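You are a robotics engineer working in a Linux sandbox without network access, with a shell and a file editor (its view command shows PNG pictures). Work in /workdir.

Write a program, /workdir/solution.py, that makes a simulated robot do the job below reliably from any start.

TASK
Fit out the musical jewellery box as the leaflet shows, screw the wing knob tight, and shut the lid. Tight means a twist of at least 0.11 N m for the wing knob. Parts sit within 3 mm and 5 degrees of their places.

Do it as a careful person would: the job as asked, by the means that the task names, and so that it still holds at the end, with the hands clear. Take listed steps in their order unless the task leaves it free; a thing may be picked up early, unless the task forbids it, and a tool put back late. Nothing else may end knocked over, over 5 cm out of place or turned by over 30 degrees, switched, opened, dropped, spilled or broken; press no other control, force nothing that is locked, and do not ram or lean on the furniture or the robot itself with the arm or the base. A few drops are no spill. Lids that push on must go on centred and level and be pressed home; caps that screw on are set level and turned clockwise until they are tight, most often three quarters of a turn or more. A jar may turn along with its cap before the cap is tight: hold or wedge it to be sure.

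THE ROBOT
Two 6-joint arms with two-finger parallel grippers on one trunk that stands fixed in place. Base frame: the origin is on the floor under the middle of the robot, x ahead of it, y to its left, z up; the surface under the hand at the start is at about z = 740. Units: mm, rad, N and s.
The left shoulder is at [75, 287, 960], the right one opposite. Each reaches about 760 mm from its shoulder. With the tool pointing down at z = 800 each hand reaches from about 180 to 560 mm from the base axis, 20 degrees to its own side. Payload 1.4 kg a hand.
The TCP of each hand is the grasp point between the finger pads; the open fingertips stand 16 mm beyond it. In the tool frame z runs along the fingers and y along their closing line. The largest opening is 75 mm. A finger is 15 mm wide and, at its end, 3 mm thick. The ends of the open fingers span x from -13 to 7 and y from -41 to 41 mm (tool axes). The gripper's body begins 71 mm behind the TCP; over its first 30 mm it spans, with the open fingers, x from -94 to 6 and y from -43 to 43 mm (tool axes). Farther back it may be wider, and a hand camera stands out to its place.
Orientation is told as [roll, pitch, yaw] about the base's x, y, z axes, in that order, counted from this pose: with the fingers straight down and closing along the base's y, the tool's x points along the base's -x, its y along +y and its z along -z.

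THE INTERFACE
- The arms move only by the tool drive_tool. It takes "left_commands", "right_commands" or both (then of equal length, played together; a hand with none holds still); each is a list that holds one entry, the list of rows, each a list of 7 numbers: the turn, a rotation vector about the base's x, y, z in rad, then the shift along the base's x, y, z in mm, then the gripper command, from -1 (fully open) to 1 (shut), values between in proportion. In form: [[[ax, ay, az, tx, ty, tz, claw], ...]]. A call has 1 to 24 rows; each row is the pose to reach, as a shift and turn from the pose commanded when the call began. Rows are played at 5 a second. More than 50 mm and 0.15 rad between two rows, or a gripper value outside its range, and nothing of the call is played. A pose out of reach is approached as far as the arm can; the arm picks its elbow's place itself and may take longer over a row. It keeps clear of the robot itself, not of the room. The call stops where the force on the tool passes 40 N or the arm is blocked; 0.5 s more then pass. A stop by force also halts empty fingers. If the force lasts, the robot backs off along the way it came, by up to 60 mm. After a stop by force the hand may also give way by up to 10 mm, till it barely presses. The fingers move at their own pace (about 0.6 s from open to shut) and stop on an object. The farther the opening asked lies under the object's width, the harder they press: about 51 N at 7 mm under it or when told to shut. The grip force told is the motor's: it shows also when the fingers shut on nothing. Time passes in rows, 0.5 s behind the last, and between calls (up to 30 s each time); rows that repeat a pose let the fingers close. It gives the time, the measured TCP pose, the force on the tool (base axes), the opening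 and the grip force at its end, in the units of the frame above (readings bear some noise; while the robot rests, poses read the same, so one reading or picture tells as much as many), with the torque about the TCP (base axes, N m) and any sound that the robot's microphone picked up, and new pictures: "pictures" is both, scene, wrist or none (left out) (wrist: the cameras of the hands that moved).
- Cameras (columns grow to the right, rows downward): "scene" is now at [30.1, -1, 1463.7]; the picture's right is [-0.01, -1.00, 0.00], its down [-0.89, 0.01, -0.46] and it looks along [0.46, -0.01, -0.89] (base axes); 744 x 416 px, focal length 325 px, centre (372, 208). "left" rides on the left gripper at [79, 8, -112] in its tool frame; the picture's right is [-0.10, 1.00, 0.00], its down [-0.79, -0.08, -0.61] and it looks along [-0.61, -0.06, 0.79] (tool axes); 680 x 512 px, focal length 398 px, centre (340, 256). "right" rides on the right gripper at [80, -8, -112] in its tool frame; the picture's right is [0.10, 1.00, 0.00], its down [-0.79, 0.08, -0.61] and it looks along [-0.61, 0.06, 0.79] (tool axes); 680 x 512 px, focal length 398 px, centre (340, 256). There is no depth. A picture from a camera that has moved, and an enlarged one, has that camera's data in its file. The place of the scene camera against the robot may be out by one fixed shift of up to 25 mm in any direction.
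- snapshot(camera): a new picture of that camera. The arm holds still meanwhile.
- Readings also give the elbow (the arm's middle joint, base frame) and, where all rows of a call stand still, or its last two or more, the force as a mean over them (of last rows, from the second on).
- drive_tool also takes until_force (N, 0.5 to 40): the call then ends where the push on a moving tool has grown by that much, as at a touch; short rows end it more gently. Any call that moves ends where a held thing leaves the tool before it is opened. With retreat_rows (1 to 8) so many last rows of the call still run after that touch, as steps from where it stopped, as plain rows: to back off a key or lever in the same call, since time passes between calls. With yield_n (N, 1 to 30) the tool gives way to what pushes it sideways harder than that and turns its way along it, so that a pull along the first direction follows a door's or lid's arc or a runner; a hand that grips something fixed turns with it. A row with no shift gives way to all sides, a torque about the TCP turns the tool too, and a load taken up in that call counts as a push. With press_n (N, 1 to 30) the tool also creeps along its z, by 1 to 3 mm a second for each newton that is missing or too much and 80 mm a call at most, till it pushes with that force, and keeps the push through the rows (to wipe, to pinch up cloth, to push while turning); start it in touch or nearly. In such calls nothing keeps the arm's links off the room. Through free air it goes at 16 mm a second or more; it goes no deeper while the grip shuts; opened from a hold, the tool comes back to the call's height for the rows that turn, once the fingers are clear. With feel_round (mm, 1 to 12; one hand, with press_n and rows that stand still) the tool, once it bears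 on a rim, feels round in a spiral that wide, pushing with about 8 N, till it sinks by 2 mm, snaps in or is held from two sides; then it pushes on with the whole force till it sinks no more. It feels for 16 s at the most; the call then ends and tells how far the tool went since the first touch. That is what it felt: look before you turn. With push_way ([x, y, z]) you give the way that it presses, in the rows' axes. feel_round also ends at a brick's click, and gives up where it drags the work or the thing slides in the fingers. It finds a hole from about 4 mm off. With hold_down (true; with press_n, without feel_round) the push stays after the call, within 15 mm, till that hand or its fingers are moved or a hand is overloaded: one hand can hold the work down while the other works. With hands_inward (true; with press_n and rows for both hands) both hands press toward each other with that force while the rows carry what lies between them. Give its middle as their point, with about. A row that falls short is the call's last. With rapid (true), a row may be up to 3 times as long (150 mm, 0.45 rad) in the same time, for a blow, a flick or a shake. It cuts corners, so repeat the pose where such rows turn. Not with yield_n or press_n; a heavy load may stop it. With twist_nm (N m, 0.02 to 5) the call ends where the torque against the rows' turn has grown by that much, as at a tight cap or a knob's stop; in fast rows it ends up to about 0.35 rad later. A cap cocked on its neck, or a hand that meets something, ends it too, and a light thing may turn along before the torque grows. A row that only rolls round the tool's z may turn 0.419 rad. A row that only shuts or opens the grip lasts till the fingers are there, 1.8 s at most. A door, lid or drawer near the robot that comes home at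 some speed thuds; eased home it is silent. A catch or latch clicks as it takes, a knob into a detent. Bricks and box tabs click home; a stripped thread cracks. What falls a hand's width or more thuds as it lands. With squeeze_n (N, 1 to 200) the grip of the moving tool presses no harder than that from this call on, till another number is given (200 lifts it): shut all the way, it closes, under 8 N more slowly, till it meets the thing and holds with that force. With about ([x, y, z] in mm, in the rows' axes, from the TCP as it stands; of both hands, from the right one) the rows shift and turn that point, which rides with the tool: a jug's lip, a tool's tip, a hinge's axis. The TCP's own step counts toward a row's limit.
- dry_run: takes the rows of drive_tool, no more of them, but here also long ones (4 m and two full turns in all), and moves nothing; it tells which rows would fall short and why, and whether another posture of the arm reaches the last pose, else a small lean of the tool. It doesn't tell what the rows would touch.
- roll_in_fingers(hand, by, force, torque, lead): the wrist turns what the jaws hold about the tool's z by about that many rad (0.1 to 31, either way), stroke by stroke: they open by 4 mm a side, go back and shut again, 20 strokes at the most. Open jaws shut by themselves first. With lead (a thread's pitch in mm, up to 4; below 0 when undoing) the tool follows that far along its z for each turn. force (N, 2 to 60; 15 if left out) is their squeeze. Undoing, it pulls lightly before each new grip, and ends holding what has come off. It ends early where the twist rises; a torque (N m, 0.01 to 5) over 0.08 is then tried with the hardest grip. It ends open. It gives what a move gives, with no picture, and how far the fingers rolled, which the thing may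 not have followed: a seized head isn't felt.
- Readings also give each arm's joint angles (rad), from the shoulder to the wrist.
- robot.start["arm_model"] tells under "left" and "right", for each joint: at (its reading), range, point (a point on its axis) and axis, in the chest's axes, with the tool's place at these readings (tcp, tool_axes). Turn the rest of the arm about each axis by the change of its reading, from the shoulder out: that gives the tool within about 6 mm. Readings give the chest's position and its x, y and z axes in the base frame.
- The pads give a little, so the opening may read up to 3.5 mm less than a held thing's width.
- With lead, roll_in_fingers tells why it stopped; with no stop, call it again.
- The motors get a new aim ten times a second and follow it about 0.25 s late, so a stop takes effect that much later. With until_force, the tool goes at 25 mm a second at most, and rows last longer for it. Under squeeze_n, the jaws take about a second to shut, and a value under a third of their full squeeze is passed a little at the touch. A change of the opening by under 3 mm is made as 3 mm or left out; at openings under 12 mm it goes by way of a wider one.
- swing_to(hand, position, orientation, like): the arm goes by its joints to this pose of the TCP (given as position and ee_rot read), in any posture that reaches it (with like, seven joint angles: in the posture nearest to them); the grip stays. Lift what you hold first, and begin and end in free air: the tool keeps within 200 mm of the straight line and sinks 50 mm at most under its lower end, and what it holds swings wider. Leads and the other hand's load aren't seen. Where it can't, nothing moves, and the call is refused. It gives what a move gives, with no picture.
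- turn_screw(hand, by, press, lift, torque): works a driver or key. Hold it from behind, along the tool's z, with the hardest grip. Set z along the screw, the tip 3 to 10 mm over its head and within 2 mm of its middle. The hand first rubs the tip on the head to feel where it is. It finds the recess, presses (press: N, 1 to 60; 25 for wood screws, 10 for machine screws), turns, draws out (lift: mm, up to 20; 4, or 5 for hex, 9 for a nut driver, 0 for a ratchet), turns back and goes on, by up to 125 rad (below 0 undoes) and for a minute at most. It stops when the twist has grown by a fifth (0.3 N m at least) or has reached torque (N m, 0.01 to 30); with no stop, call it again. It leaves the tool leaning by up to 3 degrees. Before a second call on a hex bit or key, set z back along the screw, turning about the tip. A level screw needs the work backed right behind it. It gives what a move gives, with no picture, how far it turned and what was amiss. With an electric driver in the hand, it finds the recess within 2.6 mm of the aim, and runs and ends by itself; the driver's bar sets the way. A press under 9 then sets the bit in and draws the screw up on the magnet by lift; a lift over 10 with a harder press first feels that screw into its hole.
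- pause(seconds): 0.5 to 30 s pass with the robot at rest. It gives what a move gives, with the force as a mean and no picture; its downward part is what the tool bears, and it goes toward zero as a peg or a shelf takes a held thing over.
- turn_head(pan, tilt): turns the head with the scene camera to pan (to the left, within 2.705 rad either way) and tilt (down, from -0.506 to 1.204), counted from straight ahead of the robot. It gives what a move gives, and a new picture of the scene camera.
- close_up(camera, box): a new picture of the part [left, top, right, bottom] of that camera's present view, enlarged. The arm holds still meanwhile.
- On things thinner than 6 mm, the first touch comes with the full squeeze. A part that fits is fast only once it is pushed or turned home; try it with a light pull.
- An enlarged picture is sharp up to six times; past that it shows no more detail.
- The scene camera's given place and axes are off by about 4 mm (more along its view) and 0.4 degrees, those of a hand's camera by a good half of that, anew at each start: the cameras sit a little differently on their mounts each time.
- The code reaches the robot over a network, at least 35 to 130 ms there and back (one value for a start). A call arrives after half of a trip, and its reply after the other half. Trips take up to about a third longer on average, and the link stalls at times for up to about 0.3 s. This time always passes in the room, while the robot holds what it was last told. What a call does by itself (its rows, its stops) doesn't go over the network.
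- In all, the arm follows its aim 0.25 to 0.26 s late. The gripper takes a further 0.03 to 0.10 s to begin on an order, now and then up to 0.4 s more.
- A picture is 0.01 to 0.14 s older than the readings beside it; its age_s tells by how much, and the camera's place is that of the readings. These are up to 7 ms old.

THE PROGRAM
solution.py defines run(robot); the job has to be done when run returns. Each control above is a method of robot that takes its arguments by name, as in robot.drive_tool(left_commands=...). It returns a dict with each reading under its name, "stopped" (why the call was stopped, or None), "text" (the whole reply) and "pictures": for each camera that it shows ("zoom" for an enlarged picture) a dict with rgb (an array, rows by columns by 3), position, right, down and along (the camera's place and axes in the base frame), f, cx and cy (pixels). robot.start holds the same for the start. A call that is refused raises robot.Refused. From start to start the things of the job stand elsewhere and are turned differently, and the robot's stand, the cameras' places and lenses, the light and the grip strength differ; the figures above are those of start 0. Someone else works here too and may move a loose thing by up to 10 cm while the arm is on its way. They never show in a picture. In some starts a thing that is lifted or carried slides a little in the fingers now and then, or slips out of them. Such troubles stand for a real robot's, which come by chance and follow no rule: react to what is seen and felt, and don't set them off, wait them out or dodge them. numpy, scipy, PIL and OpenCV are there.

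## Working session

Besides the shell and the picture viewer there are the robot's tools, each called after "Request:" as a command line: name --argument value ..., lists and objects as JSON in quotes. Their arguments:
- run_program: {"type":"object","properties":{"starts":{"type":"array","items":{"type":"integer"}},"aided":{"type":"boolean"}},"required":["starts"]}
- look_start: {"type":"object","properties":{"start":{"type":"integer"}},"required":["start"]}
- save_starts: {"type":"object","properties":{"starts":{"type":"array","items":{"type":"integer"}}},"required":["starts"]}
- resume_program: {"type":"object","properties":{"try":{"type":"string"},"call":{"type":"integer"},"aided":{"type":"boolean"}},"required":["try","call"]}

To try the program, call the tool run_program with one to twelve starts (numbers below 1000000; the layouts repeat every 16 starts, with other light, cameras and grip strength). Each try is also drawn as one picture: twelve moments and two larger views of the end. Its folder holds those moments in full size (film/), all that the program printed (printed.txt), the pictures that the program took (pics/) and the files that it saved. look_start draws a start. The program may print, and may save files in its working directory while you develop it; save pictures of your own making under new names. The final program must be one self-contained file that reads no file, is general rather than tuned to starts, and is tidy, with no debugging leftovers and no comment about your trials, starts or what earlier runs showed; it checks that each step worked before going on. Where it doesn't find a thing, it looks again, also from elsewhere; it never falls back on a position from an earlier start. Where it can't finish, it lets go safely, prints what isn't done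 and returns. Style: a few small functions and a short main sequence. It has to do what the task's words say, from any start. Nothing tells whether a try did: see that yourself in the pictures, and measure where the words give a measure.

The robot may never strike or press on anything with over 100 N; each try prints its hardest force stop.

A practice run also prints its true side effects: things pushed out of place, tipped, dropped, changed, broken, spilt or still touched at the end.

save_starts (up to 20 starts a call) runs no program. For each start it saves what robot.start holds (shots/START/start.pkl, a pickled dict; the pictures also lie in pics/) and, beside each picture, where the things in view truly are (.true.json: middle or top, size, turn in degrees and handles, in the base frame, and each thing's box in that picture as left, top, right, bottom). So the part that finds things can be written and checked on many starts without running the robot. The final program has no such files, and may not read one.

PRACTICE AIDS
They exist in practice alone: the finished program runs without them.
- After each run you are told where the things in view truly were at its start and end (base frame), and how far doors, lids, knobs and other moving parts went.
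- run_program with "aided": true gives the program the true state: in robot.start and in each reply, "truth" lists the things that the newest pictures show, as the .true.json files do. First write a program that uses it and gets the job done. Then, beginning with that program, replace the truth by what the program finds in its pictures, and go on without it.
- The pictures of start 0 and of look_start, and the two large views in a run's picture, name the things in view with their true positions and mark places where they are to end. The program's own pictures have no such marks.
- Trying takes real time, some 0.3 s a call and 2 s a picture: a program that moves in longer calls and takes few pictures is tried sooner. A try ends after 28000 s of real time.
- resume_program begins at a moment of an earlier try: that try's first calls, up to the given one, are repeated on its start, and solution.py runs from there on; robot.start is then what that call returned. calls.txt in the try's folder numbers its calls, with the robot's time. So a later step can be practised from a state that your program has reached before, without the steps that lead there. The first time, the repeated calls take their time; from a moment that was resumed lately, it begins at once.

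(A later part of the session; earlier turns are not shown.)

```bash
cd /workdir; cat src/a_geom.py src/d_models.py src/e_kit.py src/f_hand.py
```

```text
from dataclasses import dataclass, replace
from functools import cache, partial
from itertools import islice, pairwise, product, takewhile

import cv2
import numpy as np
from numpy.lib.stride_tricks import sliding_window_view
from scipy import ndimage
from scipy.spatial import ConvexHull
from scipy.spatial.distance import cdist
from scipy.spatial.transform import Rotation

TABLE = 740.0
DEG = np.pi / 180
BOTH = (1, -1)


# ---------------------------------------------------------------- poses

def move(x=0.0, y=0.0, z=0.0):
    T = np.eye(4)
    T[:3, 3] = x, y, z
    return T


def turn(axis, angle):
    i, j = {'x': (1, 2), 'y': (2, 0), 'z': (0, 1)}[axis]
    T = np.eye(4)
    T[i, i] = T[j, j] = np.cos(angle)
    T[j, i], T[i, j] = np.sin(angle), -np.sin(angle)
    return T


def inv(T):
    M = np.eye(4)
    M[:3, :3], M[:3, 3] = T[:3, :3].T, -T[:3, :3].T @ T[:3, 3]
    return M


def apply(T, points):
    return np.asarray(points, float) @ T[:3, :3].T + T[:3, 3]


def nudge(T, d):
    """T shifted by d[:3] and turned about its own origin by d[3:], both in the outer axes."""
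    M = T.copy()
    M[:3, :3] = Rotation.from_rotvec(d[3:]).as_matrix() @ T[:3, :3]
    M[:3, 3] += d[:3]
    return M


def between(A, B):
    """The nudge that takes A to B."""
    return np.r_[B[:3, 3] - A[:3, 3], Rotation.from_matrix(B[:3, :3] @ A[:3, :3].T).as_rotvec()]


def raised(T, height):
    return move(z=height) @ T


def heading(T):
    return np.arctan2(T[1, 0], T[0, 0])


def flat(x, y, yaw, z=TABLE):
    return move(x, y, z) @ turn('z', yaw)


def norm(v):
    return float(np.linalg.norm(v))


DOWN = turn('y', np.pi)


# ---------------------------------------------------------------- the gripper and the kit

TIP = 15.7
FINGER = ((TIP, -5.9, 6.2, 2.68), (-14.1, -27.6, 8.5, 6.1), (-51.3, -51.3, 8.5, 21.5), (-69, -64, 8.5, 21.6))
RAIL = block(-94, 4, -58, 58, -80, -66)
LENS = Shape([lathe([(35, -165), (55, -135), (55, -95), (35, -65)], 80, 0, 8)], 15)  # the room that the robot keeps round a camera


def fingers(gap, sections=FINGER):
    """Both fingers in the tool frame, from their sections: z, least x, greatest x and thickness."""
    rings = [[(x, gap / 2 + y, z) for x, y in ((a, 0), (b, 0), (b, thick), (a, 0.8 * thick))]
             for z, a, b, thick in sections]
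    return [np.array(p + q) * (1, side, 1) for side in (1, -1) for p, q in zip(rings, rings[1:])]


@cache
def gripper(gap):
    """The fingers, and with some room to spare the rail, the wrist and the camera."""
    return Shape(fingers(gap) + [block(-96, 11, -gap / 2 - 26, gap / 2 + 26, -80, -66), block(-98, 10, -58, 58, -108, -76),
                                 lathe([(42, -108), (62, -140), (62, -240)], -44, 0, 10),
                                 block(0, 108, -25, 25, -142, -106)], step=8)


HINGE = move(0, 67.45, 34)
BOX = Shape([block(-105, 105, -60, 60, 0, 6)]
            + [block(-112, 112, 60 * s, 67 * s, 0, 34) for s in BOTH]
            + [block(105 * s, 112 * s, -60, 60, 0, 34) for s in BOTH]
            + [block(a, b, 57 * s, 60 * s, 6, 31) for s in BOTH for a, b in ((-102, -38.2), (-31.8, 31.8), (38.2, 102))]
            + [block(102 * s, 105 * s, 3.2 * t, 60 * t, 6, 31) for s in BOTH for t in BOTH]
            + [lathe([(2.3, 6), (2.3, 13.3), (1.5, 17.3)], 21 * s, 37.5, 12) for s in BOTH]
            + [lathe([(1.8, 71.3 * s - 10), (1.8, 71.3 * s + 10)], 35, 67, 12)[:, ::-1] for s in BOTH], step=3)
LID = Shape([block(-112, 112, a, b, 0, 33) for a, b in ((-134.45, -127.55), (-7.3, -0.45))]
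            + [block(105 * s, 112 * s, -127.55, -7.3, 0, 33) for s in BOTH]
            + [block(-105, 105, a, b, 29.6, 33) for a, b in ((-127.55, -117.6), (-17.5, -7.3))]
            + [block(95.2 * s, 105 * s, -117.6, -17.5, 29.6, 33) for s in BOTH], step=4)


def lid_at(angle):
    return HINGE @ turn('x', -angle)


@cache
def with_lid(angle):
    return joined((BOX, move()), (LID, lid_at(angle)))


OPEN_BOX = with_lid(np.pi)
CONTENTS = Shape([block(-104, 104, -59, 59, 0, 37.5), block(-14, 14, 24, 51, 37.5, 60)], 10)
LONG_DIVIDER = Shape([plank([(-102.8, 0), (102.8, 0), (104.6, 1.8), (104.6, 12.5), (-104.6, 12.5), (-104.6, 1.8)]),
                      plank([(31.9, 12.5), (31.9, 23.5), (30.7, 26), (-30.7, 26), (-31.9, 23.5), (-31.9, 12.5)])]
                     + [plank([(38.1, 12.5), (104.6, 12.5), (104.6, 26), (39.3, 26), (38.1, 23.5)]) * (s, 1, 1)
                        for s in BOTH], step=1.5)
SHORT_DIVIDER = Shape([plank([(-59.5, 13.3), (59.5, 13.3), (59.5, 26), (-59.5, 26)])]
                      + [plank([(3, 0), (57.7, 0), (59.5, 1.8), (59.5, 13.3), (3, 13.3)]) * (s, 1, 1) for s in BOTH],
                      step=1.5)
RACK = Shape([block(-45, 45, -62.5, 62.5, 0, 8)]
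             + [block(-45, 45, y + 3.1 * s, y + 9.1 * s, 8, 15) for y in (-45, 0, 45) for s in BOTH], step=3)
MOVEMENT = Shape([slab(56, 44, 2, [(0, 0), (0, 4)], 2), lathe([(13, 4), (13, 22), (12, 23)], 0, 8),
                  lathe([(2.55, 23), (2.55, 34), (1.7, 35)], 0, 8, 12),
                  lathe([(5.55, -16.7), (5.55, 16.7)], 11.7, -14.4, 16)[:, ::-1]]
                 + [disc(3, 21 * s, 8, 4) for s in BOTH]
                 + [block(18.9 * s, 23.1 * s, -20, -9, 4, 22.9) for s in BOTH], step=1.5)
COVER = Shape([slab(62, 52.4, 2.2, [(0, 0), (0, 4.8)], 2), disc(3.4, 0, 8, 4.8)], step=1.5)
KNOB = Shape([lathe([(6, 0), (6, 12), (5, 13)]), disc(2.85, 0, 0, -0.05, 12), block(-8.5, 8.5, -2, 2, 13.1, 22)]
             + [lathe([(7.5, -2.03), (7.5, 2.03)], 8.5 * s, 18.5)[:, [0, 2, 1]] for s in BOTH], step=1)
ROLL = Shape([slab(20.7, 53, 2, [(0, 0), (0, 17.6)], 2), slab(20.7, 53.3, 9.5, [(0, 17.6)] + rounding(6, 31.5, 1), 3)],
             step=1.5, crease=170)
PILLOW = Shape([slab(62, 49, 8.8, rounding(6.1, 0, -1) + rounding(5.8, 34, 1), 3)], step=2)
PAD = Shape([slab(62, 51.8, 1, [(0, 0), (0, 29.2)], 2)]
            + [disc(1.95, 14.2 * i, 13.2 * j, 29.6, 8) for i in (-1.5, -0.5, 0.5, 1.5) for j in (-1, 0, 1)], step=2)
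REST = Shape([slab(130, 60, 1.5, [(0, 0), (0, 5)], 1)], step=3)
LEAFLET = Shape([np.array([(x, y + k, z) for x in (-210, 210) for y, z in ((0, 0), (130, 265)) for k in (0, 4)], float)],
                step=5)
STAND = Shape([block(-200, 167, -430, 430, 805, 875)] + [lathe([(65, 875), (65, 1020)], 60, 300 * s, 12) for s in BOTH],
              step=15)


# ---------------------------------------------------------------- the job

def pinch(x, y, z, across, width, approach=move()):
    """Fingertips that come down to a point of a thing and close across its x or y on that width."""
    return move(x, y, z) @ approach @ turn('z', np.pi / 2 * (across == 'x')) @ DOWN, width


def by_edges(x):
    """The pinches, that far from its middle, for a divider that lies flat."""
    return tuple(pinch(x * end, 1.3 * face, 13, 'y', 26, turn('x', face * np.pi / 2)) for end in BOTH for face in BOTH)


def by_faces(height):
    """The pinch for a block that lies on a side."""
    return (pinch(0, 0, height / 2, 'y', height, turn('x', np.pi / 2)),)


@dataclass(frozen=True, eq=False)
class Kind:
    """How a sort of thing looks and how it is handled."""
    name: str
    shape: Shape
    colour: str = ''
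    patch: float = 0  # the width of its patch of that colour
    share: float = 0  # of its silhouette that has the colour, at least
    merit: float = 0.47  # of a fit that is believed, at least
    pinches: tuple = ()
    squeeze: float = 50
    play: float = 0  # how far a pinch may be shifted along the pads
    odd_pinches: tuple = ()  # for where the plain ones can't be had
    stray_pinches: tuple = ()  # for when it has fallen
    entry: float = 25.5  # the height over its seat at which it has to be in line
    drop: float = 0  # the greatest height over its seat at which it may be let go
    proud: float = 4.5  # how far a corner may seem to stand up when it sits well
    twist: float = 0  # the turn that makes it fast on its seat
    tolls: tuple = (8, 8)  # the cost of a change of hands on the way to the table, and to its seat
    twofold: bool = False  # whether it looks the same after half a turn
    rests: tuple = (move(),)  # the ways in which it lies at the start
    plank: bool = False  # whether it is long and thin, and stands badly by itself


@dataclass(eq=False)
class Thing:
    kind: Kind
    pose: np.ndarray = None  # None while it isn't known
    holder: 'Thing' = None  # the rack or the box that it is in
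    slot: np.ndarray = None  # its pose on the holder
    lookout: tuple = None  # a hand, and its pose on the box, for a look at the thing in there, till it is seen to sit well
    fallen: bool = False  # whether it may lie in any way
    glimpses: tuple = ()  # places where it may be, while it isn't known
    failures: tuple = ()  # hands, each with a pose at which its work on the thing went wrong
    presses: int = 0  # how often it has been pressed home since it was let go
    refusals: tuple = ()  # for each of the last strokes at which it would not turn, the pose of the box before it

    def lose(self, spot):
        """Takes note that the thing lies in some way near that spot."""
        self.pose, self.holder, self.fallen, self.glimpses = None, None, True, (spot,)

    def mislay(self):
        """Takes note that the thing isn't as it was thought to be."""
        if self.fallen and self.pose is not None:
            self.holder, self.glimpses = None, (*self.glimpses[:1], self.pose)
        self.pose = None


SOFT = 5  # the squeeze for things that give
JEWEL_BOX = Kind('box', OPEN_BOX, 'walnut', 200, 0.3, 0.42)
LEAFLET_KIND = Kind('leaflet', LEAFLET)
DIVIDER_RACK = Kind('rack', RACK, 'wood', 110, 0.35)
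PARTS_REST = Kind('rest', REST, 'wood', 60, 0.2, twofold=True)
LONG = Kind('long divider', LONG_DIVIDER, 'wood', 40, 0.4, 0.55, (pinch(0, 0, 12, 'y', 5.1),), play=14,
            stray_pinches=by_edges(70), twofold=True, plank=True)
SHORT = Kind('short divider', SHORT_DIVIDER, 'wood', 40, 0.4, 0.55, tuple(pinch(27 * s, 0, 12, 'y', 5.1) for s in BOTH),
             play=12, stray_pinches=by_edges(20) + by_edges(42), twofold=True, plank=True)
WORKS = Kind('movement', MOVEMENT, 'brass', 35, 0.12, 0.47, (pinch(0, 9.5, 15, 'x', 26),), entry=11,
             odd_pinches=tuple(pinch(0, 8, 15, 'x', 26, turn('z', yaw)) for yaw in (-0.6, -0.3, 0.3, 0.6)),
             stray_pinches=(pinch(0, 0, 12, 'y', 41),))
PLATE = Kind('cover', COVER, 'brass', 50, 0.4, 0.55, (pinch(0, 0, 1, 'x', 62),), 25, 8, entry=12, drop=6, proud=3.5,
             rests=(move(z=14), move()), stray_pinches=(pinch(0, 0, 2.4, 'x', 62), pinch(0, 0, 2.4, 'y', 52.4),
                                                        *(pinch(22 * s, 0, 2.4, 'y', 4.8, turn('x', np.pi / 2)) for s in BOTH)))
BY_FOOT = [pinch(0, 0, 3, 'x', 12, turn('z', roll) @ move(y=10 * abs(roll) - 5) @ turn('x', -108 * DEG)) for roll in (0, -0.25, 0.25)]
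WING_KNOB = Kind('wing knob', KNOB, 'steel', 25, 0.1, 0.43, (pinch(0, 0, 15.5, 'y', 4), BY_FOOT[0]), 30, odd_pinches=tuple(BY_FOOT[1:]),
                 entry=2.1, twist=80 * DEG, tolls=(14, np.inf), twofold=True, rests=(move(z=9.9) @ turn('x', 108 * DEG), move()))
RING_ROLL = Kind('ring roll', ROLL, 'burgundy', 30, 0.4, 0.56, (pinch(0, 0, 19, 'y', 53), pinch(0, 0, 12, 'x', 20.7)),
                 SOFT, stray_pinches=by_faces(31.5), drop=17, twofold=True)
CUSHION = Kind('pillow', PILLOW, 'cream', 50, 0.25, 0.6, (pinch(0, 0, 19, 'y', 49), pinch(0, 0, 19, 'x', 62)),
               SOFT, 18, stray_pinches=by_faces(34), drop=16, twofold=True)
EARRING_PAD = Kind('earring pad', PAD, 'black', 55, 0.5, 0.5, (pinch(0, 0, 19, 'y', 51.8), pinch(0, 0, 19, 'x', 62)),
                   SOFT, 18, stray_pinches=by_faces(29.2), drop=16, twofold=True)

FLOOR, BAY = 6.2, 69.8  # the height of the box's floor, and how far out the middles of its end bays lie
SEATS = [(LONG, move(z=FLOOR)), *((SHORT, flat(35 * s, 0, np.pi / 2, FLOOR)) for s in BOTH), (WORKS, move(0, 29.5, FLOOR)),
         (PLATE, move(0, 29.5, 29.2)), (WING_KNOB, move(0, 37.5, 39.1)),
         *((RING_ROLL, move(x - BAY, -29.7, FLOOR)) for x in (-21.3, 21.3, 0)), (EARRING_PAD, move(BAY, -29.7, FLOOR)),
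         *((CUSHION, move(BAY * s, 29.7, FLOOR)) for s in (-1, 1))]


def laden(thing, things):
    """The shape of a thing together with the dividers that are in it."""
    riders = [(t.kind.shape, t.slot) for t in things if t.holder is thing and t.kind.plank]
    return joined((thing.kind.shape, move()), *riders) if riders else thing.kind.shape


def kit():
    """The things on the table, the box first."""
    rack = Thing(DIVIDER_RACK)
    return [Thing(JEWEL_BOX), Thing(LEAFLET_KIND), rack,
            *(Thing(kind, holder=rack, slot=move(0, y, 8.05)) for kind, y in ((LONG, 45), (SHORT, 0), (SHORT, -45))),
            *map(Thing, (PARTS_REST, PLATE, WORKS, CUSHION, CUSHION, EARRING_PAD, *[RING_ROLL] * 3, WING_KNOB))]


class Trouble(Exception):
    """A step went wrong, and things may no longer be where they were."""


class Link:
    """The robot, with its latest readings and its hands."""

    def __init__(self, robot):
        self.robot, self.state = robot, robot.start
        self.hands = [Hand(self, side) for side in SIDE]

    def call(self, name, **arguments):
        try:
            reply = getattr(self.robot, name)(**arguments)
        except self.robot.Refused as refusal:
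            raise Trouble(f'{name} was refused: {refusal}')
        if 'left_position' in reply:
            self.state = reply
        for hand in self.hands if reply.get('stopped') else ():  # a stop leaves both hands commanded to where they are
            hand.aim = hand.read
        return reply


class Hand:
    """One arm with its camera.

    The joints stick and give, so they are aimed past their goals. The tool lies off its readings; what
    the camera shows of that is kept as an offset of the wrist's joints and a shift."""

    def __init__(self, link, side):
        self.link, self.side = link, side
        self.aim, self.in_step, self.claw, self.learnt = self.read, True, -1.0, False
        self.offset, self.shift, self.jolt = np.zeros(6), np.zeros(3), np.array([JOLT, JOLT])
        self.mount = inv(self.read) @ View(link.state['pictures'][side]).pose
        self.load = self.held = None  # the thing in the fingers and its pose in the tool frame
        self.grasped, self.width = None, 0.0  # that pose as it was meant, and the width that is pinched

    def reading(self, name):
        return self.link.state[f'{self.side}_{name}']

    @property
    def read(self):
        T = move(*self.reading('position'))
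        T[:3, :3] = Rotation.from_euler('xyz', self.reading('ee_rot')).as_matrix()
        return T @ DOWN

    @property
    def q(self):
        return joints(self.side, self.read)

    @property
    def gap(self):
        return self.reading('finger_gap')

    @property
    def pose(self):
        return self.place(self.q)

    @property
    def form(self):
        """The shape of the load, which may be squashed between the fingers."""
        kind = self.load.kind
        return squashed(kind.shape, abs(self.held[1, :3]).argmax(), round(self.gap / self.width, 2) if kind.squeeze == SOFT else 1)

    def place(self, q):
        return move(*self.shift) @ forward(self.side, q + self.offset)

    def solve(self, T):
        return joints(self.side, move(*-self.shift) @ T) - self.offset

    def correct(self, T):
        """Takes note that the tool truly is at T."""
        q = self.q
        self.offset[3:] = np.array(wrist_angles(self.side, SIDE[self.side] * q[0], T)) - q[3:] - (q[1] + q[2], 0, 0)
        self.shift += T[:3, 3] - self.pose[:3, 3]

    def resync(self):
        """After a move that was cut short, agrees with the robot again on the commanded pose; needs free air."""
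        if not self.in_step:
            self.aim = self.read
            self.link.call('swing_to', hand=self.side, position=self.reading('position'), orientation=self.reading('ee_rot'))
            self.in_step = True

    def drive(self, poses, **options):
        """One call that takes the tool through these commanded poses."""
        rows = [[*np.roll(between(self.aim, T), 3).tolist(), self.claw] for T in poses]
        reply = self.link.call('drive_tool', **{f'{self.side}_commands': [rows]}, **options)
        fault = reply['stopped'] or next((reply[key] for key in reply if 'out of reach' in key), None)
        self.aim, self.in_step = (self.read, False) if fault else (poses[-1], self.in_step)
        gone = 'left the tool' in str(fault)
        if self.load and (gone or self.gap < 0.5 * self.width):
            thing, self.load = self.load, None
            thing.lose(self.pose @ self.held)
            raise Trouble(f'the {thing.kind.name} has slipped out')
        if fault and not gone:
            raise Trouble(f'a move was cut short: {fault}')

    def play(self, aims):
        """Takes the arm through these aims for its joints."""
        poses = [off_stand(forward(self.side, np.clip(q, LOW + 0.005, HIGH - 0.005)), self.gap) for q in aims]
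        while poses:
            rows = [self.aim]
            while poses and len(rows) < 25:
                d = between(rows[-1], poses[0])
                n = int(max(norm(d[:3]) / 48, norm(d[3:]) / 0.145)) + 1
                rows.append(nudge(rows[-1], d / n) if n > 1 else poses.pop(0))
            self.drive(rows[1:])

    def follow(self, path, press=0.0):
        """Follows a path of joint angles, aiming ahead by what friction holds back, and to press down with so many N."""
        path = np.array(path)
        if (path < LOW - 0.04).any() or (path > HIGH + 0.04).any():
            raise Trouble(f'the {self.side} hand does not reach there')
        ahead = path[np.minimum(np.arange(len(path)) + 2, len(path) - 1)] - np.vstack([self.q, path[:-1]])
        aims = path + 0.85 * SLACK * np.clip(ahead / 0.002, -1, 1) + [strain(self.side, q, (0, 0, -press)) for q in path]
        self.play([*aims, aims[-1]])

    def glide(self, T, step=10.0, press=0.0):
        """Goes to T along a straight line, at most step mm a row."""
        start = self.pose
        d = between(start, T)
        n = int(max(norm(d[:3]) / step, norm(d[3:]) / (0.005 * step))) + 1
        self.follow([self.solve(nudge(start, d * (k + 1) / n)) for k in range(n)], press)

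    def tap(self, error, point):
        """Moves a point of the tool by a few mm with one jerk, too short for a sticking joint to slip far."""
        q, weights = self.q, np.array([1, 1, 0.7, 45, 45, 80])
        effects = levers(self.side, q, point) * weights
        wanted = np.linalg.solve(effects @ effects.T + np.diag([10, 10, 90, 10, 10, 10]) ** 2, effects @ (error * weights))
        wanted *= min(1, 0.014 / (abs(wanted).max() + 1e-9))
        way = np.sign(wanted) * (abs(wanted) * np.linalg.norm(effects, axis=1) > 0.25)
        side = (way < 0).astype(int), np.arange(6)
        jerk = way * (self.jolt[side] + abs(wanted) / YIELD)
        while norm(between(self.aim, forward(self.side, q + jerk))[:3]) > 47.5 and jerk[1:3].any():
            jerk[1 + (abs(jerk[2]) > 0)] = 0
        self.play([q + jerk, q])
        self.jolt[side] += 0.55 * abs(np.sign(jerk)) * way * (q + wanted - self.q) / np.maximum(YIELD, 0.3)
        self.jolt = np.clip(self.jolt, JOLT - 0.016, JOLT + 0.014)

    def settle(self, T, within, point=move(z=TIP), over=(0, 0)):
        """Taps a point of the tool to within so many mm of its place at T, or of the shoulder's arc at these heights over it.

        Gives the distance that is left."""
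        for count in range(12):
            error, arc = between(self.pose @ point, T @ point), levers(self.side, self.q, point)[1]
            error += arc / arc[2] * np.clip(-error[2], *over)
            if norm(error * (1, 1, 0.4, 15, 15, 60)) < within * (1 + 0.04 * count):
                break
            self.tap(error, point)
        return norm(error[:3])

    def dip(self, depth, point):
        """Lowers the tool by the shoulder alone; the other joints stick, so that it keeps to a known arc."""
        q = self.q
        swing = np.eye(6)[1] * (np.sign(depth) * SLACK[1] - depth / levers(self.side, q, point)[1, 2])
        self.play([q + share * swing for share in (0.4, 0.55, 0.7, 0.85, 1, 1)])

    def peck(self, place, point, over=5):
        """Lowers a point of the tool lightly through a place from over it; gives the height over there at which it comes to rest."""
        def height():
            return (self.pose @ point - place)[2, 3]

        if height() < over - 1:
            self.dip(height() - over - 3, point)
        self.settle(place @ inv(point), 0.45, point, (over - 1, over + 6))
        before = between(place, self.pose @ point)  # dev
        self.dip(height() + np.clip(-levers(self.side, self.q, point)[1, 2] / 36, 8, 14), point)
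        note('peck', before, between(place, self.pose @ point), self.reading('contact_force')[2], self.reading('torque'))
        return height()

    def rise(self, height, back=0):
        """Draws the tool back and up, and in or out as far as the arm needs for that."""
        ways = [move(*apply(turn('z', SIDE[self.side] * self.q[0]), (-inward, 0, share * height))) @ self.pose @ move(z=-share * back)
                for share in (1, 0.6, 0.3, 0) for inward in (0, 15, -15, 35, -35, 70)]
        self.glide(max(ways, key=lambda M: min(leeway(self.solve(M)), 0)), 8)

    def grip(self, gap, squeeze=200):
        """Sets the fingers and waits till they have come to rest."""
        self.claw = float(np.clip(1 - gap / 37.5, -1, 1))
        for _ in range(7):
            before = self.gap
            self.drive([self.aim], squeeze_n=squeeze)
            if abs(self.gap - gap) < 1.5 or abs(self.gap - before) < 0.4 and self.reading('finger_force') > 0.3 * min(squeeze, 20):
                break

    def slacken(self):
        """Takes the strain off the joints."""
        self.play([self.q])

    def look(self):
        """A view from the camera, posed in the tool frame, with the fingers masked."""
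        view = View(self.link.call('snapshot', camera=self.side)['pictures'][self.side])
        view.pose = self.mount
        view.mask = ~ndimage.maximum_filter(view.silhouette(Shape(fingers(self.gap + 3.5) + [RAIL], 50), np.eye(4)), 9)
        return view

    def anchored(self, view):
        """That view posed in the base frame, where the robot's stand may hide things."""
        view.pose, view.blockers = self.pose @ self.mount, [(STAND, move(*self.shift), 3)]
        return view

    def seize(self, thing, hold):
        self.slacken()
        self.grip(0, thing.kind.squeeze)
        note('seize', self.gap, hold.width)
        if not hold.width * (0.6 if thing.kind.squeeze == SOFT else 0.92) - 2.5 < self.gap < hold.width + 4:
            thing.mislay()
            raise Trouble(f'the fingers missed the {thing.kind.name}')
        self.load, self.held, self.grasped, self.width = thing, inv(hold.askew), inv(hold.grasp), hold.width

    def check_load(self, view):
        """Sees how the load sits in the fingers; bare steel may not show against the table."""
        T, support = locate(view, self.form, self.grasped, (2, 0.5, 1.5, 0.012, 0.012 if self.load.kind.plank else 0.04, 0.02, 0.6), 6,
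                            [np.zeros(6), between(self.grasped, self.held)])
        if support < 0.5:
            slid, better = locate(view, self.form, self.held, (6, 0.5, 5, 0.02, 0.15, 0.03, 0.6), 12,
                                  [(0, 0, 0, 0, angle, 0) for angle in (0, -0.2, 0.2)])
            note('slid', support, better, between(self.grasped, slid))
            if better > max(support + 0.12, 0.35):
                self.grasped, T, support = slid, slid, better
        note('held', support, between(self.grasped, T))
        if support > (0.42 if self.load.kind.plank else 0.25):
            self.held = T
        elif self.load.kind.colour != 'steel':
            raise Trouble(f'the {self.load.kind.name} has slipped')

    def calibrate(self, views):
        """Finds how the camera sits on its mount from views of the open fingers."""
        shape, spread = Shape(fingers(75, FINGER[:3]), 1.5, 170), (3, 3, 3, 0.01, 0.01, 0.01)
        for view in views:
            view.pose, view.mask = self.mount, np.ones_like(view.mask)
            view.blockers = [(Shape([block(-70, 20, -70, 70, -60, -46)], 50), np.eye(4), 0)]
        guesses = [np.eye(4)] + [T for view in views for T in slide_onto(view, shape, np.eye(4), 6, grain=0.6, keep=2)]
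        fits = [refine(views, shape, T, spread, (8, 6, 4, 3, 2, 2), np.eye(4)) for T in guesses]
        self.mount = inv(max(fits, key=lambda fit: fit[1])[0]) @ self.mount
```

```bash
cd /workdir; cat src/g_find.py src/g_stray.py
```

```text
# ---------------------------------------------------------------- finding things on the table

AREA = (130, 870, -700, 500)  # the part of the table that is searched: least and greatest x and y
SCALE = 1.25  # pixels to the mm in a plan


def plan_of(views, rise=0.0, area=AREA):
    """Joins views from one spot into a picture that looks straight down; unseen pixels are masked."""
    x0, x1, y0, y1 = area
    eye, size = views[0].eye + (0, 0, rise), (int((y1 - y0) * SCALE), int((x1 - x0) * SCALE))
    picture = dict(rgb=np.zeros((*size[::-1], 3), np.uint8), f=SCALE * (eye[2] - TABLE), position=eye,
                   cx=SCALE * (y1 - eye[1]), cy=SCALE * (x1 - eye[0]),
                   right=(0, -1, 0), down=(-1, 0, 0), along=(0, 0, -1))
    ground = View(picture).on_level(np.mgrid[:size[0], :size[1]].T, TABLE)
    seen = np.zeros(len(ground), bool)
    for view in views:
        uv = view.project(ground - (0, 0, rise)).astype(np.float32)
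        new = view.shows(ground - (0, 0, rise), 0) & ~seen
        warped = cv2.remap(view.rgb, uv.reshape(*size[::-1], 2), None, cv2.INTER_CUBIC)
        picture['rgb'].reshape(-1, 3)[new] = warped.reshape(-1, 3)[new]
        seen |= new
    plan = View(picture)
    plan.mask = seen.reshape(size[::-1])
    return plan


def hues(plan):
    """Masks of the pixels that have each colour of the kit, judged against the grey of the table around them."""
    light = plan.tone.mean(-1)
    slope = np.hypot(*np.gradient(cv2.GaussianBlur(light, (0, 0), 0.7)))
    detail = slope > max(0.02, 4.5 * np.median(slope[plan.mask]))
    plain = plan.mask & ~ndimage.maximum_filter(detail, 9) & (np.ptp(plan.tone, axis=2) < 0.3) & (light > 4.2)
    usual = np.median(plan.tone[plain], axis=0)
    plain &= abs(light - usual.mean()) < 0.35
    weight = cv2.blur(plain.astype(np.float32), (251, 251))[..., None] + 0.05
    d = plan.tone - usual - cv2.blur((plan.tone - usual) * plain[..., None], (251, 251)) / weight
    light, red, yellow = d.mean(-1), d[..., 0] - d[..., 1], d[..., 1] - d[..., 2]
    found = dict(burgundy=(red > 0.45) & (yellow < 0.1), walnut=(red > 0.25) & (light < -0.25) & (yellow < 0.7),
                 cream=(light > 0.1) & (red < 0.13) & (yellow > 0.04) & (yellow < 0.3),
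                 black=(light < -0.6) & (abs(red) < 0.2) & (abs(yellow) < 0.3),
                 brass=(yellow > np.clip(2 * red, 0.28, 0.65)) | ((light > 0.35) & (red > 0.06) & (yellow > 0.14)),
                 wood=(abs(light) < 0.6) & (red > 0.1) & (red < 0.35) & (yellow > 0.18) & (yellow < 0.6),
                 bare=plain, steel=detail & ndimage.minimum_filter((abs(red) < 0.12) & (abs(yellow) < 0.15), 9))
    return {name: mask & plan.mask for name, mask in found.items()}


def seeds(mask, width, share, count):
    """The middles of the patches, about that many mm wide, that hold at least that share of the mask."""
    size = int(width * SCALE / 3)
    dense = cv2.resize(mask.astype(np.float32), None, fx=1 / 3, fy=1 / 3, interpolation=cv2.INTER_AREA)
    dense = cv2.GaussianBlur(dense, (0, 0), size / 3)
    peaks = np.argwhere((dense == ndimage.maximum_filter(dense, size)) & (dense > 0.6 * share))
    return [3 * p[::-1] + 1 for p in sorted(peaks, key=lambda p: -dense[tuple(p)])[:count]]


def sightings(plan, colour, kind, shape, rests, doubt=2.0):
    """The poses in which the plan shows this shape, best first, each with its merit; doubt is that of the height."""
    found = []
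    for rest in rests:
        corners = apply(rest, shape.corners)
        middle = (corners.min(0) + corners.max(0)) / 2
        lying = move(*-middle[:2]) @ rest
        centred = Shape([apply(lying, s) for s in shape.solids], max(1.0, shape.radius / 25), shape.crease)
        grain = max(0.9, centred.radius / 28)
        turns = np.arange(0, 180 if kind.twofold and rest[2, 2] > 0.9 else 360, 2.2 * grain / centred.radius / DEG) * DEG
        reaches = (round(2.5 * grain + 2), round(1.5 * grain + 2), round(grain + 2), 3, 2)
        for pixel in seeds(colour, kind.patch, kind.share, int(3 + 300 / kind.patch)):
            x, y, _ = plan.on_level(pixel, TABLE + middle[2])[0]
            fits = [refine([plan], centred, T, (8, 8, doubt, 0.01, 0.01, 0.1), reaches)[:2]
                    for T in slide_onto(plan, centred, flat(x, y, 0), 0.6 * max(centred.radius, kind.patch), turns,
                                        grain, 5)]
            for T, support in sorted(fits, key=lambda fit: -fit[1])[:1]:
                shown = len(outline(plan, centred, T)[0]) / len(centred.edges(apply(inv(T), plan.eye)))
                inside = plan.silhouette(centred, T) & plan.mask
                if shown > 0.35 and colour[inside].mean() > kind.share:
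                    found.append((support * shown ** 0.2, flat(*T[:2, 3], heading(T), T[2, 3]) @ lying))
    return sorted(found, key=lambda item: -item[0])


def leaflet_behind(plan, box):
    """The pose of the leaflet's foot, which stands across the table beyond the box."""
    foot, x = Shape([LEAFLET.corners * (1, 0.3, 0.3)], step=5), apply(box, OPEN_BOX.corners)[:, 0].max()
    guesses = slide_onto(plan, foot, flat(x + 50, box[1, 3], 0), 150, np.arange(-105, -74, 2.5) * DEG, 4, 20)
    fits = [refine([plan], foot, T, (8, 8, 1, 0.003, 0.003, 0.1))[:2] for T in guesses if T[0, 3] > x - 10]
    return max(fits, key=lambda fit: fit[1], default=[flat(x + 20, box[1, 3], -np.pi / 2)])[0]


def scene_views(link):
    """Enlarged views from the head that tile the table."""
    whole = View(link.call('turn_head', pan=0, tilt=1.0)['pictures']['scene'])
    uv = whole.project(np.array([(x, y, TABLE) for x in (AREA[0] + 40, AREA[1]) for y in AREA[2:]]))
    low, high = np.maximum(uv.min(0), 0), np.minimum(uv.max(0), whole.size)
    counts = np.ceil((high - low) / (whole.size * whole.f / 1200 - 2)).astype(int)
    cell = ((high - low) / counts / whole.size).max() * whole.size + 2
    corners = product(*(np.linspace(a, b, n) for a, b, n in zip(low, high - cell, counts)))
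    return [View(link.call('close_up', camera='scene', box=[*corner, *(corner + cell)])['pictures']['zoom'])
            for corner in corners]


def head_view(link, points):
    """An enlarged view from the head that takes in these points."""
    whole = View(link.call('turn_head', pan=0, tilt=1.0)['pictures']['scene'])
    uv = whole.project(points)
    cell = min(1, ((np.ptp(uv, axis=0) + 40) / whole.size).max()) * whole.size
    corner = np.clip((uv.min(0) + uv.max(0) - cell) / 2, 0, whole.size - cell)
    return View(link.call('close_up', camera='scene', box=[*corner, *(corner + cell)])['pictures']['zoom'])


def scene_plan(views, rise):
    """The plan of the table from the head's views, raised by that much, without the robot's dark stand."""
    plan = plan_of(views, rise)
    dark = (plan.tone[:, int(150 * SCALE):int(850 * SCALE)].mean(-1) < 4.3).mean(1) > 0.8
    dark[:int((AREA[1] - 270) * SCALE)] = False
    if dark.any():
        plan.mask[dark.argmax() - 3:, :int((AREA[3] + 510) * SCALE)] = False
    return plan


def ways_to_lie(shape):
    """The poses of a shape on each face of its convex hull, but its top, that it can come to rest on."""
    hull, rests = ConvexHull(shape.corners), []
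    faces, numbers = np.unique(hull.equations.round(3), axis=0, return_inverse=True)
    a, b, c = shape.corners[hull.simplices].swapaxes(0, 1)
    areas = np.bincount(numbers, np.linalg.norm(np.cross(b - a, c - a), axis=1))
    for face in faces[(areas > 0.3 * areas.max()) & (faces[:, 2] < 0.5)]:
        rests.append(move(z=-face[3]))
        rests[-1][:3, :3] = Rotation.align_vectors([0, 0, -1], face[:3])[0].as_matrix()
    return rests




def borne(T, things):
    """Whether the cover at T is as high as it has to be there: on the pegs of the rest, or else on the table."""
    return all((abs(apply(inv(rest.pose), T[:3, 3])[:2]) < (65, 30)).all() == (T[2, 3] > TABLE + 9)
               for rest in things if rest.kind is PARTS_REST and rest.pose is not None)


def find(plan, things):
    """Gives a pose to each thing without one that the plan shows; holders come before what lies on them."""
    colours, taken = hues(plan), np.zeros(plan.mask.shape, bool)
    for thing in sorted(things, key=lambda thing: (thing.pose is None, thing.fallen)):
        kind = thing.kind
        if thing.pose is None and thing.holder and thing.holder.pose is not None:
            thing.pose = thing.holder.pose @ thing.slot
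        if thing.pose is None and kind is LEAFLET_KIND and things[0].pose is not None:
            thing.pose = leaflet_behind(plan, things[0].pose)
        if thing.pose is None and not thing.holder and kind.colour:
            shape = laden(thing, things)
            rests = [*kind.rests, *(ways_to_lie(shape) if thing.fallen else [])]
            found = sightings(plan, colours[kind.colour] & ~taken, kind, shape, rests)
            thing.pose = next((T for merit, T in found if merit > kind.merit and (kind is not PLATE or borne(T, things))), None)
            for merit, T in found[:3]:
                if merit > 0.6 * kind.merit and all(norm((T - M)[:2, 3]) > 30 for M in thing.glimpses):
                    thing.glimpses += (T,)
        if thing.pose is not None and kind is not PARTS_REST:
            taken |= ndimage.maximum_filter(plan.silhouette(kind.shape, thing.pose), 5 if kind.colour == 'wood' else 11)
    return colours['bare'] | taken


def known_ground(plan, known, things):
    """Points of the table, among the things on it, with nothing unknown around them."""
    room = ndimage.distance_transform_edt(ndimage.binary_closing(known, iterations=8)) / SCALE
    points = np.array(list(product(range(260, 520, 20), range(-460, 420, 20))), float)
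    hull = ConvexHull(np.vstack([apply(thing.pose, thing.kind.shape.corners)[:, :2] for thing in things])).equations
    col, row = plan.project(np.c_[points, np.full(len(points), TABLE)]).astype(int).T
    return points[(room[row, col] > 45) & ((points @ hull[:, :2].T + hull[:, 2]).max(1) < -15)]


# ---------------------------------------------------------------- finding things that have fallen among others

ROLL_AWAY = 54  # how far from under the place of its fall a thing is sought
SHIFTS = np.arange(-ROLL_AWAY, ROLL_AWAY + 1, 3)


class Relief:
    """The heights of known shapes, at every mm round a spot."""

    def __init__(self, known, spot, reach):
        self.corner = np.round(spot[:2, 3]) - reach
        grid = self.corner + np.moveaxis(np.indices((2 * reach + 1,) * 2), 0, -1)
        self.heights = np.full(grid.shape[:2], TABLE, np.float32)
        for T, planes in ((T, planes) for shape, T in known for planes in shape.planes):
            normals = planes[:, :3] @ T[:3, :3].T
            under = normals[:, 2] < -1e-3
            z = (normals @ T[:3, 3] - planes[:, 3] - grid @ normals[:, :2].T) / np.where(under, normals[:, 2], normals[:, 2] + 2e-3)
            top = z[..., ~under].min(-1)
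            np.maximum(self.heights, top, self.heights, where=top > z[..., under].max(-1), casting='unsafe')

    def cells(self, points):
        return tuple(np.moveaxis(np.clip(np.round(points[..., :2] - self.corner), 0, len(self.heights) - 1).astype(int), -1, 0))

    def lift(self, points):
        """How far the points have to be raised to rest on the relief."""
        return (self.heights[self.cells(points)] - points[:, 2]).max()

    def lifts(self, points):
        """The same for each of several sets of points, shifted along x and y by each of the SHIFTS."""
        windows = sliding_window_view(self.heights, (2 * ROLL_AWAY + 1,) * 2)[..., ::3, ::3]
        return (windows[self.cells(points - ROLL_AWAY)] - points[..., 2, None, None].astype(np.float32)).max(-3)


def discount(view, known, width):
    """Lets the known shapes hide things in the view, and masks their own edges by so many pixels."""
    view.blockers = view.blockers + [(shape, T, -1) for shape, T in known]
    drawn = np.zeros(view.mask.shape, bool)
    for shape, T in known:
        _, _, uv, normal = outline(view, shape, T)
        for along in range(-3, 4):
            drawn[tuple((uv + along * normal[:, ::-1] * (1, -1)).round().astype(int).T[::-1])] = True
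    view.mask = view.mask & ~ndimage.binary_dilation(drawn, iterations=width)


class Clues:
    """What a view shows, besides the known shapes, of a thing of some kind that lies on their relief."""

    def __init__(self, view, known, relief, kind):
        x, y = relief.corner + len(relief.heights) // 2
        self.plan, self.share = plan_of([view], area=(x - 240, x + 240, y - 240, y + 240)), kind.share
        self.colour = hues(self.plan)[kind.colour]
        self.plan.mask = ndimage.minimum_filter(self.plan.mask, 5)
        discount(self.plan, known, 2)
        mask, self.plan.mask, self.plan.blockers = self.plan.mask, np.ones_like(self.plan.mask), []
        edges = ndimage.maximum_filter(np.where(mask, edge_maps(self.plan.tone), UNSEEN), (1, 3, 3))
        self.edges = ndimage.gaussian_filter(edges, (0, 1, 1))
        self.cover = np.zeros(mask.shape)  # the height at which each ray meets the relief
        pixels = np.moveaxis(np.indices(mask.shape)[::-1], 0, -1)
        for z in np.arange(TABLE + 4, relief.heights.max(), 3):
            self.cover[relief.heights[relief.cells(self.plan.on_level(pixels, z))].reshape(mask.shape) > z] = z

    def at(self, points):
        """The rows and columns of the points in the plan, and which of the points show."""
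        col, row = np.moveaxis(np.clip(self.plan.project(points).round().astype(int), 0, self.plan.size - 1), -1, 0)
        return row, col, self.cover[row, col] < points[..., 2] + 2

    def rate(self, shape, T, shifts):
        """How well the edges, and how well the colour, bear out the shape at T under each of these shifts."""
        _, points, _, normal = outline(self.plan, shape, T)
        if len(points) < 10:
            return np.full(len(shifts), UNSEEN), np.ones(len(shifts))
        points, (sector, weight) = points[::1 + len(points) // 60], rarity(normal[::1 + len(points) // 60])
        row, col, shown = self.at(points + shifts[:, None])
        edges = np.average(np.where(shown, self.edges[sector, row, col], UNSEEN), 1, weight)
        row, col, shown = self.at(0.6 * points + 0.4 * apply(T, shape.middle) + shifts[:, None])
        return edges, 0.5 + 0.5 * np.minimum(1, ((self.colour[row, col] & shown).sum(1) + 1) / (self.share * shown.sum(1) + 1))


def core(shape, rest):
    """Points of a shape, drawn in from its sides as it lies in that way, so that it slips into tight openings."""
    points = shape.points[np.unique(np.round(shape.points / 4), axis=0, return_index=True)[1]]
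    return points - (points - shape.middle) * np.minimum(2.5 * (1 - abs(rest[2, :3])) / (shape.high - shape.middle), 1)


def landings(kind, relief, spot):
    """The poses in which a thing may come to rest near a spot, as pairs of one pose and the shifts of that."""
    shape = kind.shape
    for rest in (move(), *(rest for rest in ways_to_lie(shape) if rest[2, 2] < 0.9)):
        centred, points = move(*-apply(rest, shape.middle)) @ rest, core(shape, rest)
        half = np.ptp(apply(rest, shape.corners), axis=0) / 2
        pitches, rolls = (np.clip(np.array([-17, -10, -4, 0, 4, 10, 17]) / max(size, 20), -0.75, 0.75) for size in half[:2])
        for yaw in np.arange(0, np.pi * (2 - kind.twofold), min(0.3, 4.5 / norm(half[:2]))):
            poses = np.array([[flat(*spot[:2, 3], yaw, TABLE + 20) @ turn('y', pitch) @ turn('x', roll) @ centred for roll in rolls] for pitch in pitches])
            lifts = relief.lifts(points @ poses[..., :3, :3].swapaxes(2, 3) + poses[..., None, :3, 3])
            steady = lifts < ndimage.minimum_filter(lifts, (3, 3, 1, 1)) + 0.3
            for i, j in np.argwhere(steady.any((2, 3))):
                yield poses[i, j], np.c_[SHIFTS[np.argwhere(steady[i, j])], lifts[i, j][steady[i, j]]]


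def stray(views, known, kind, spot):
    """The merit and the pose of the best fit of a thing that lies anyhow among known shapes, near the pose that it fell from."""
    def rated(T, support):
        shown = np.mean([len(outline(view, shape, T)[0]) / len(shape.edges(apply(inv(T), view.eye))) for view in views])
        colour = np.mean([clue.rate(coarse, T, np.zeros((1, 3)))[1] for clue in clues])
        lift = relief.lift(apply(T, core(shape, T)))
        return support * shown ** 0.3 * colour * np.exp(-(lift / 7) ** 2), raised(T, np.clip(lift, -4, 2))

    def best_near(point):
        guesses = []
        for T, shifts in landings(kind, relief, move(*point)):
            edges, colour = np.mean([clue.rate(coarse, T, shifts) for clue in clues], axis=0)
            guesses.append(((edges * colour).max(), move(*shifts[(edges * colour).argmax()]) @ T))
        return max((rated(*refine(views, shape, T, (3, 3, 2, 0.12, 0.12, 0.1), (8, 6, 4, 3, 2))[:2])
                    for _, T in sorted(guesses, key=lambda guess: -guess[0])[:40]), key=lambda fit: fit[0])

    shape, middle = kind.shape, apply(spot, kind.shape.middle)
    relief = Relief(known, move(*middle), int(shape.radius + 2 * ROLL_AWAY + 40))
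    clues = [Clues(view, known, relief, kind) for view in views]
    coarse = Shape(shape.solids, max(1.5, shape.radius / 20), shape.crease)
    for view in views:
        discount(view, known, 3)
    fit = best_near(middle)
    found = apply(fit[1], shape.middle)
    return max(fit, best_near(found), key=lambda fit: fit[0]) if abs(found - middle)[:2].max() > 0.7 * ROLL_AWAY else fit
```

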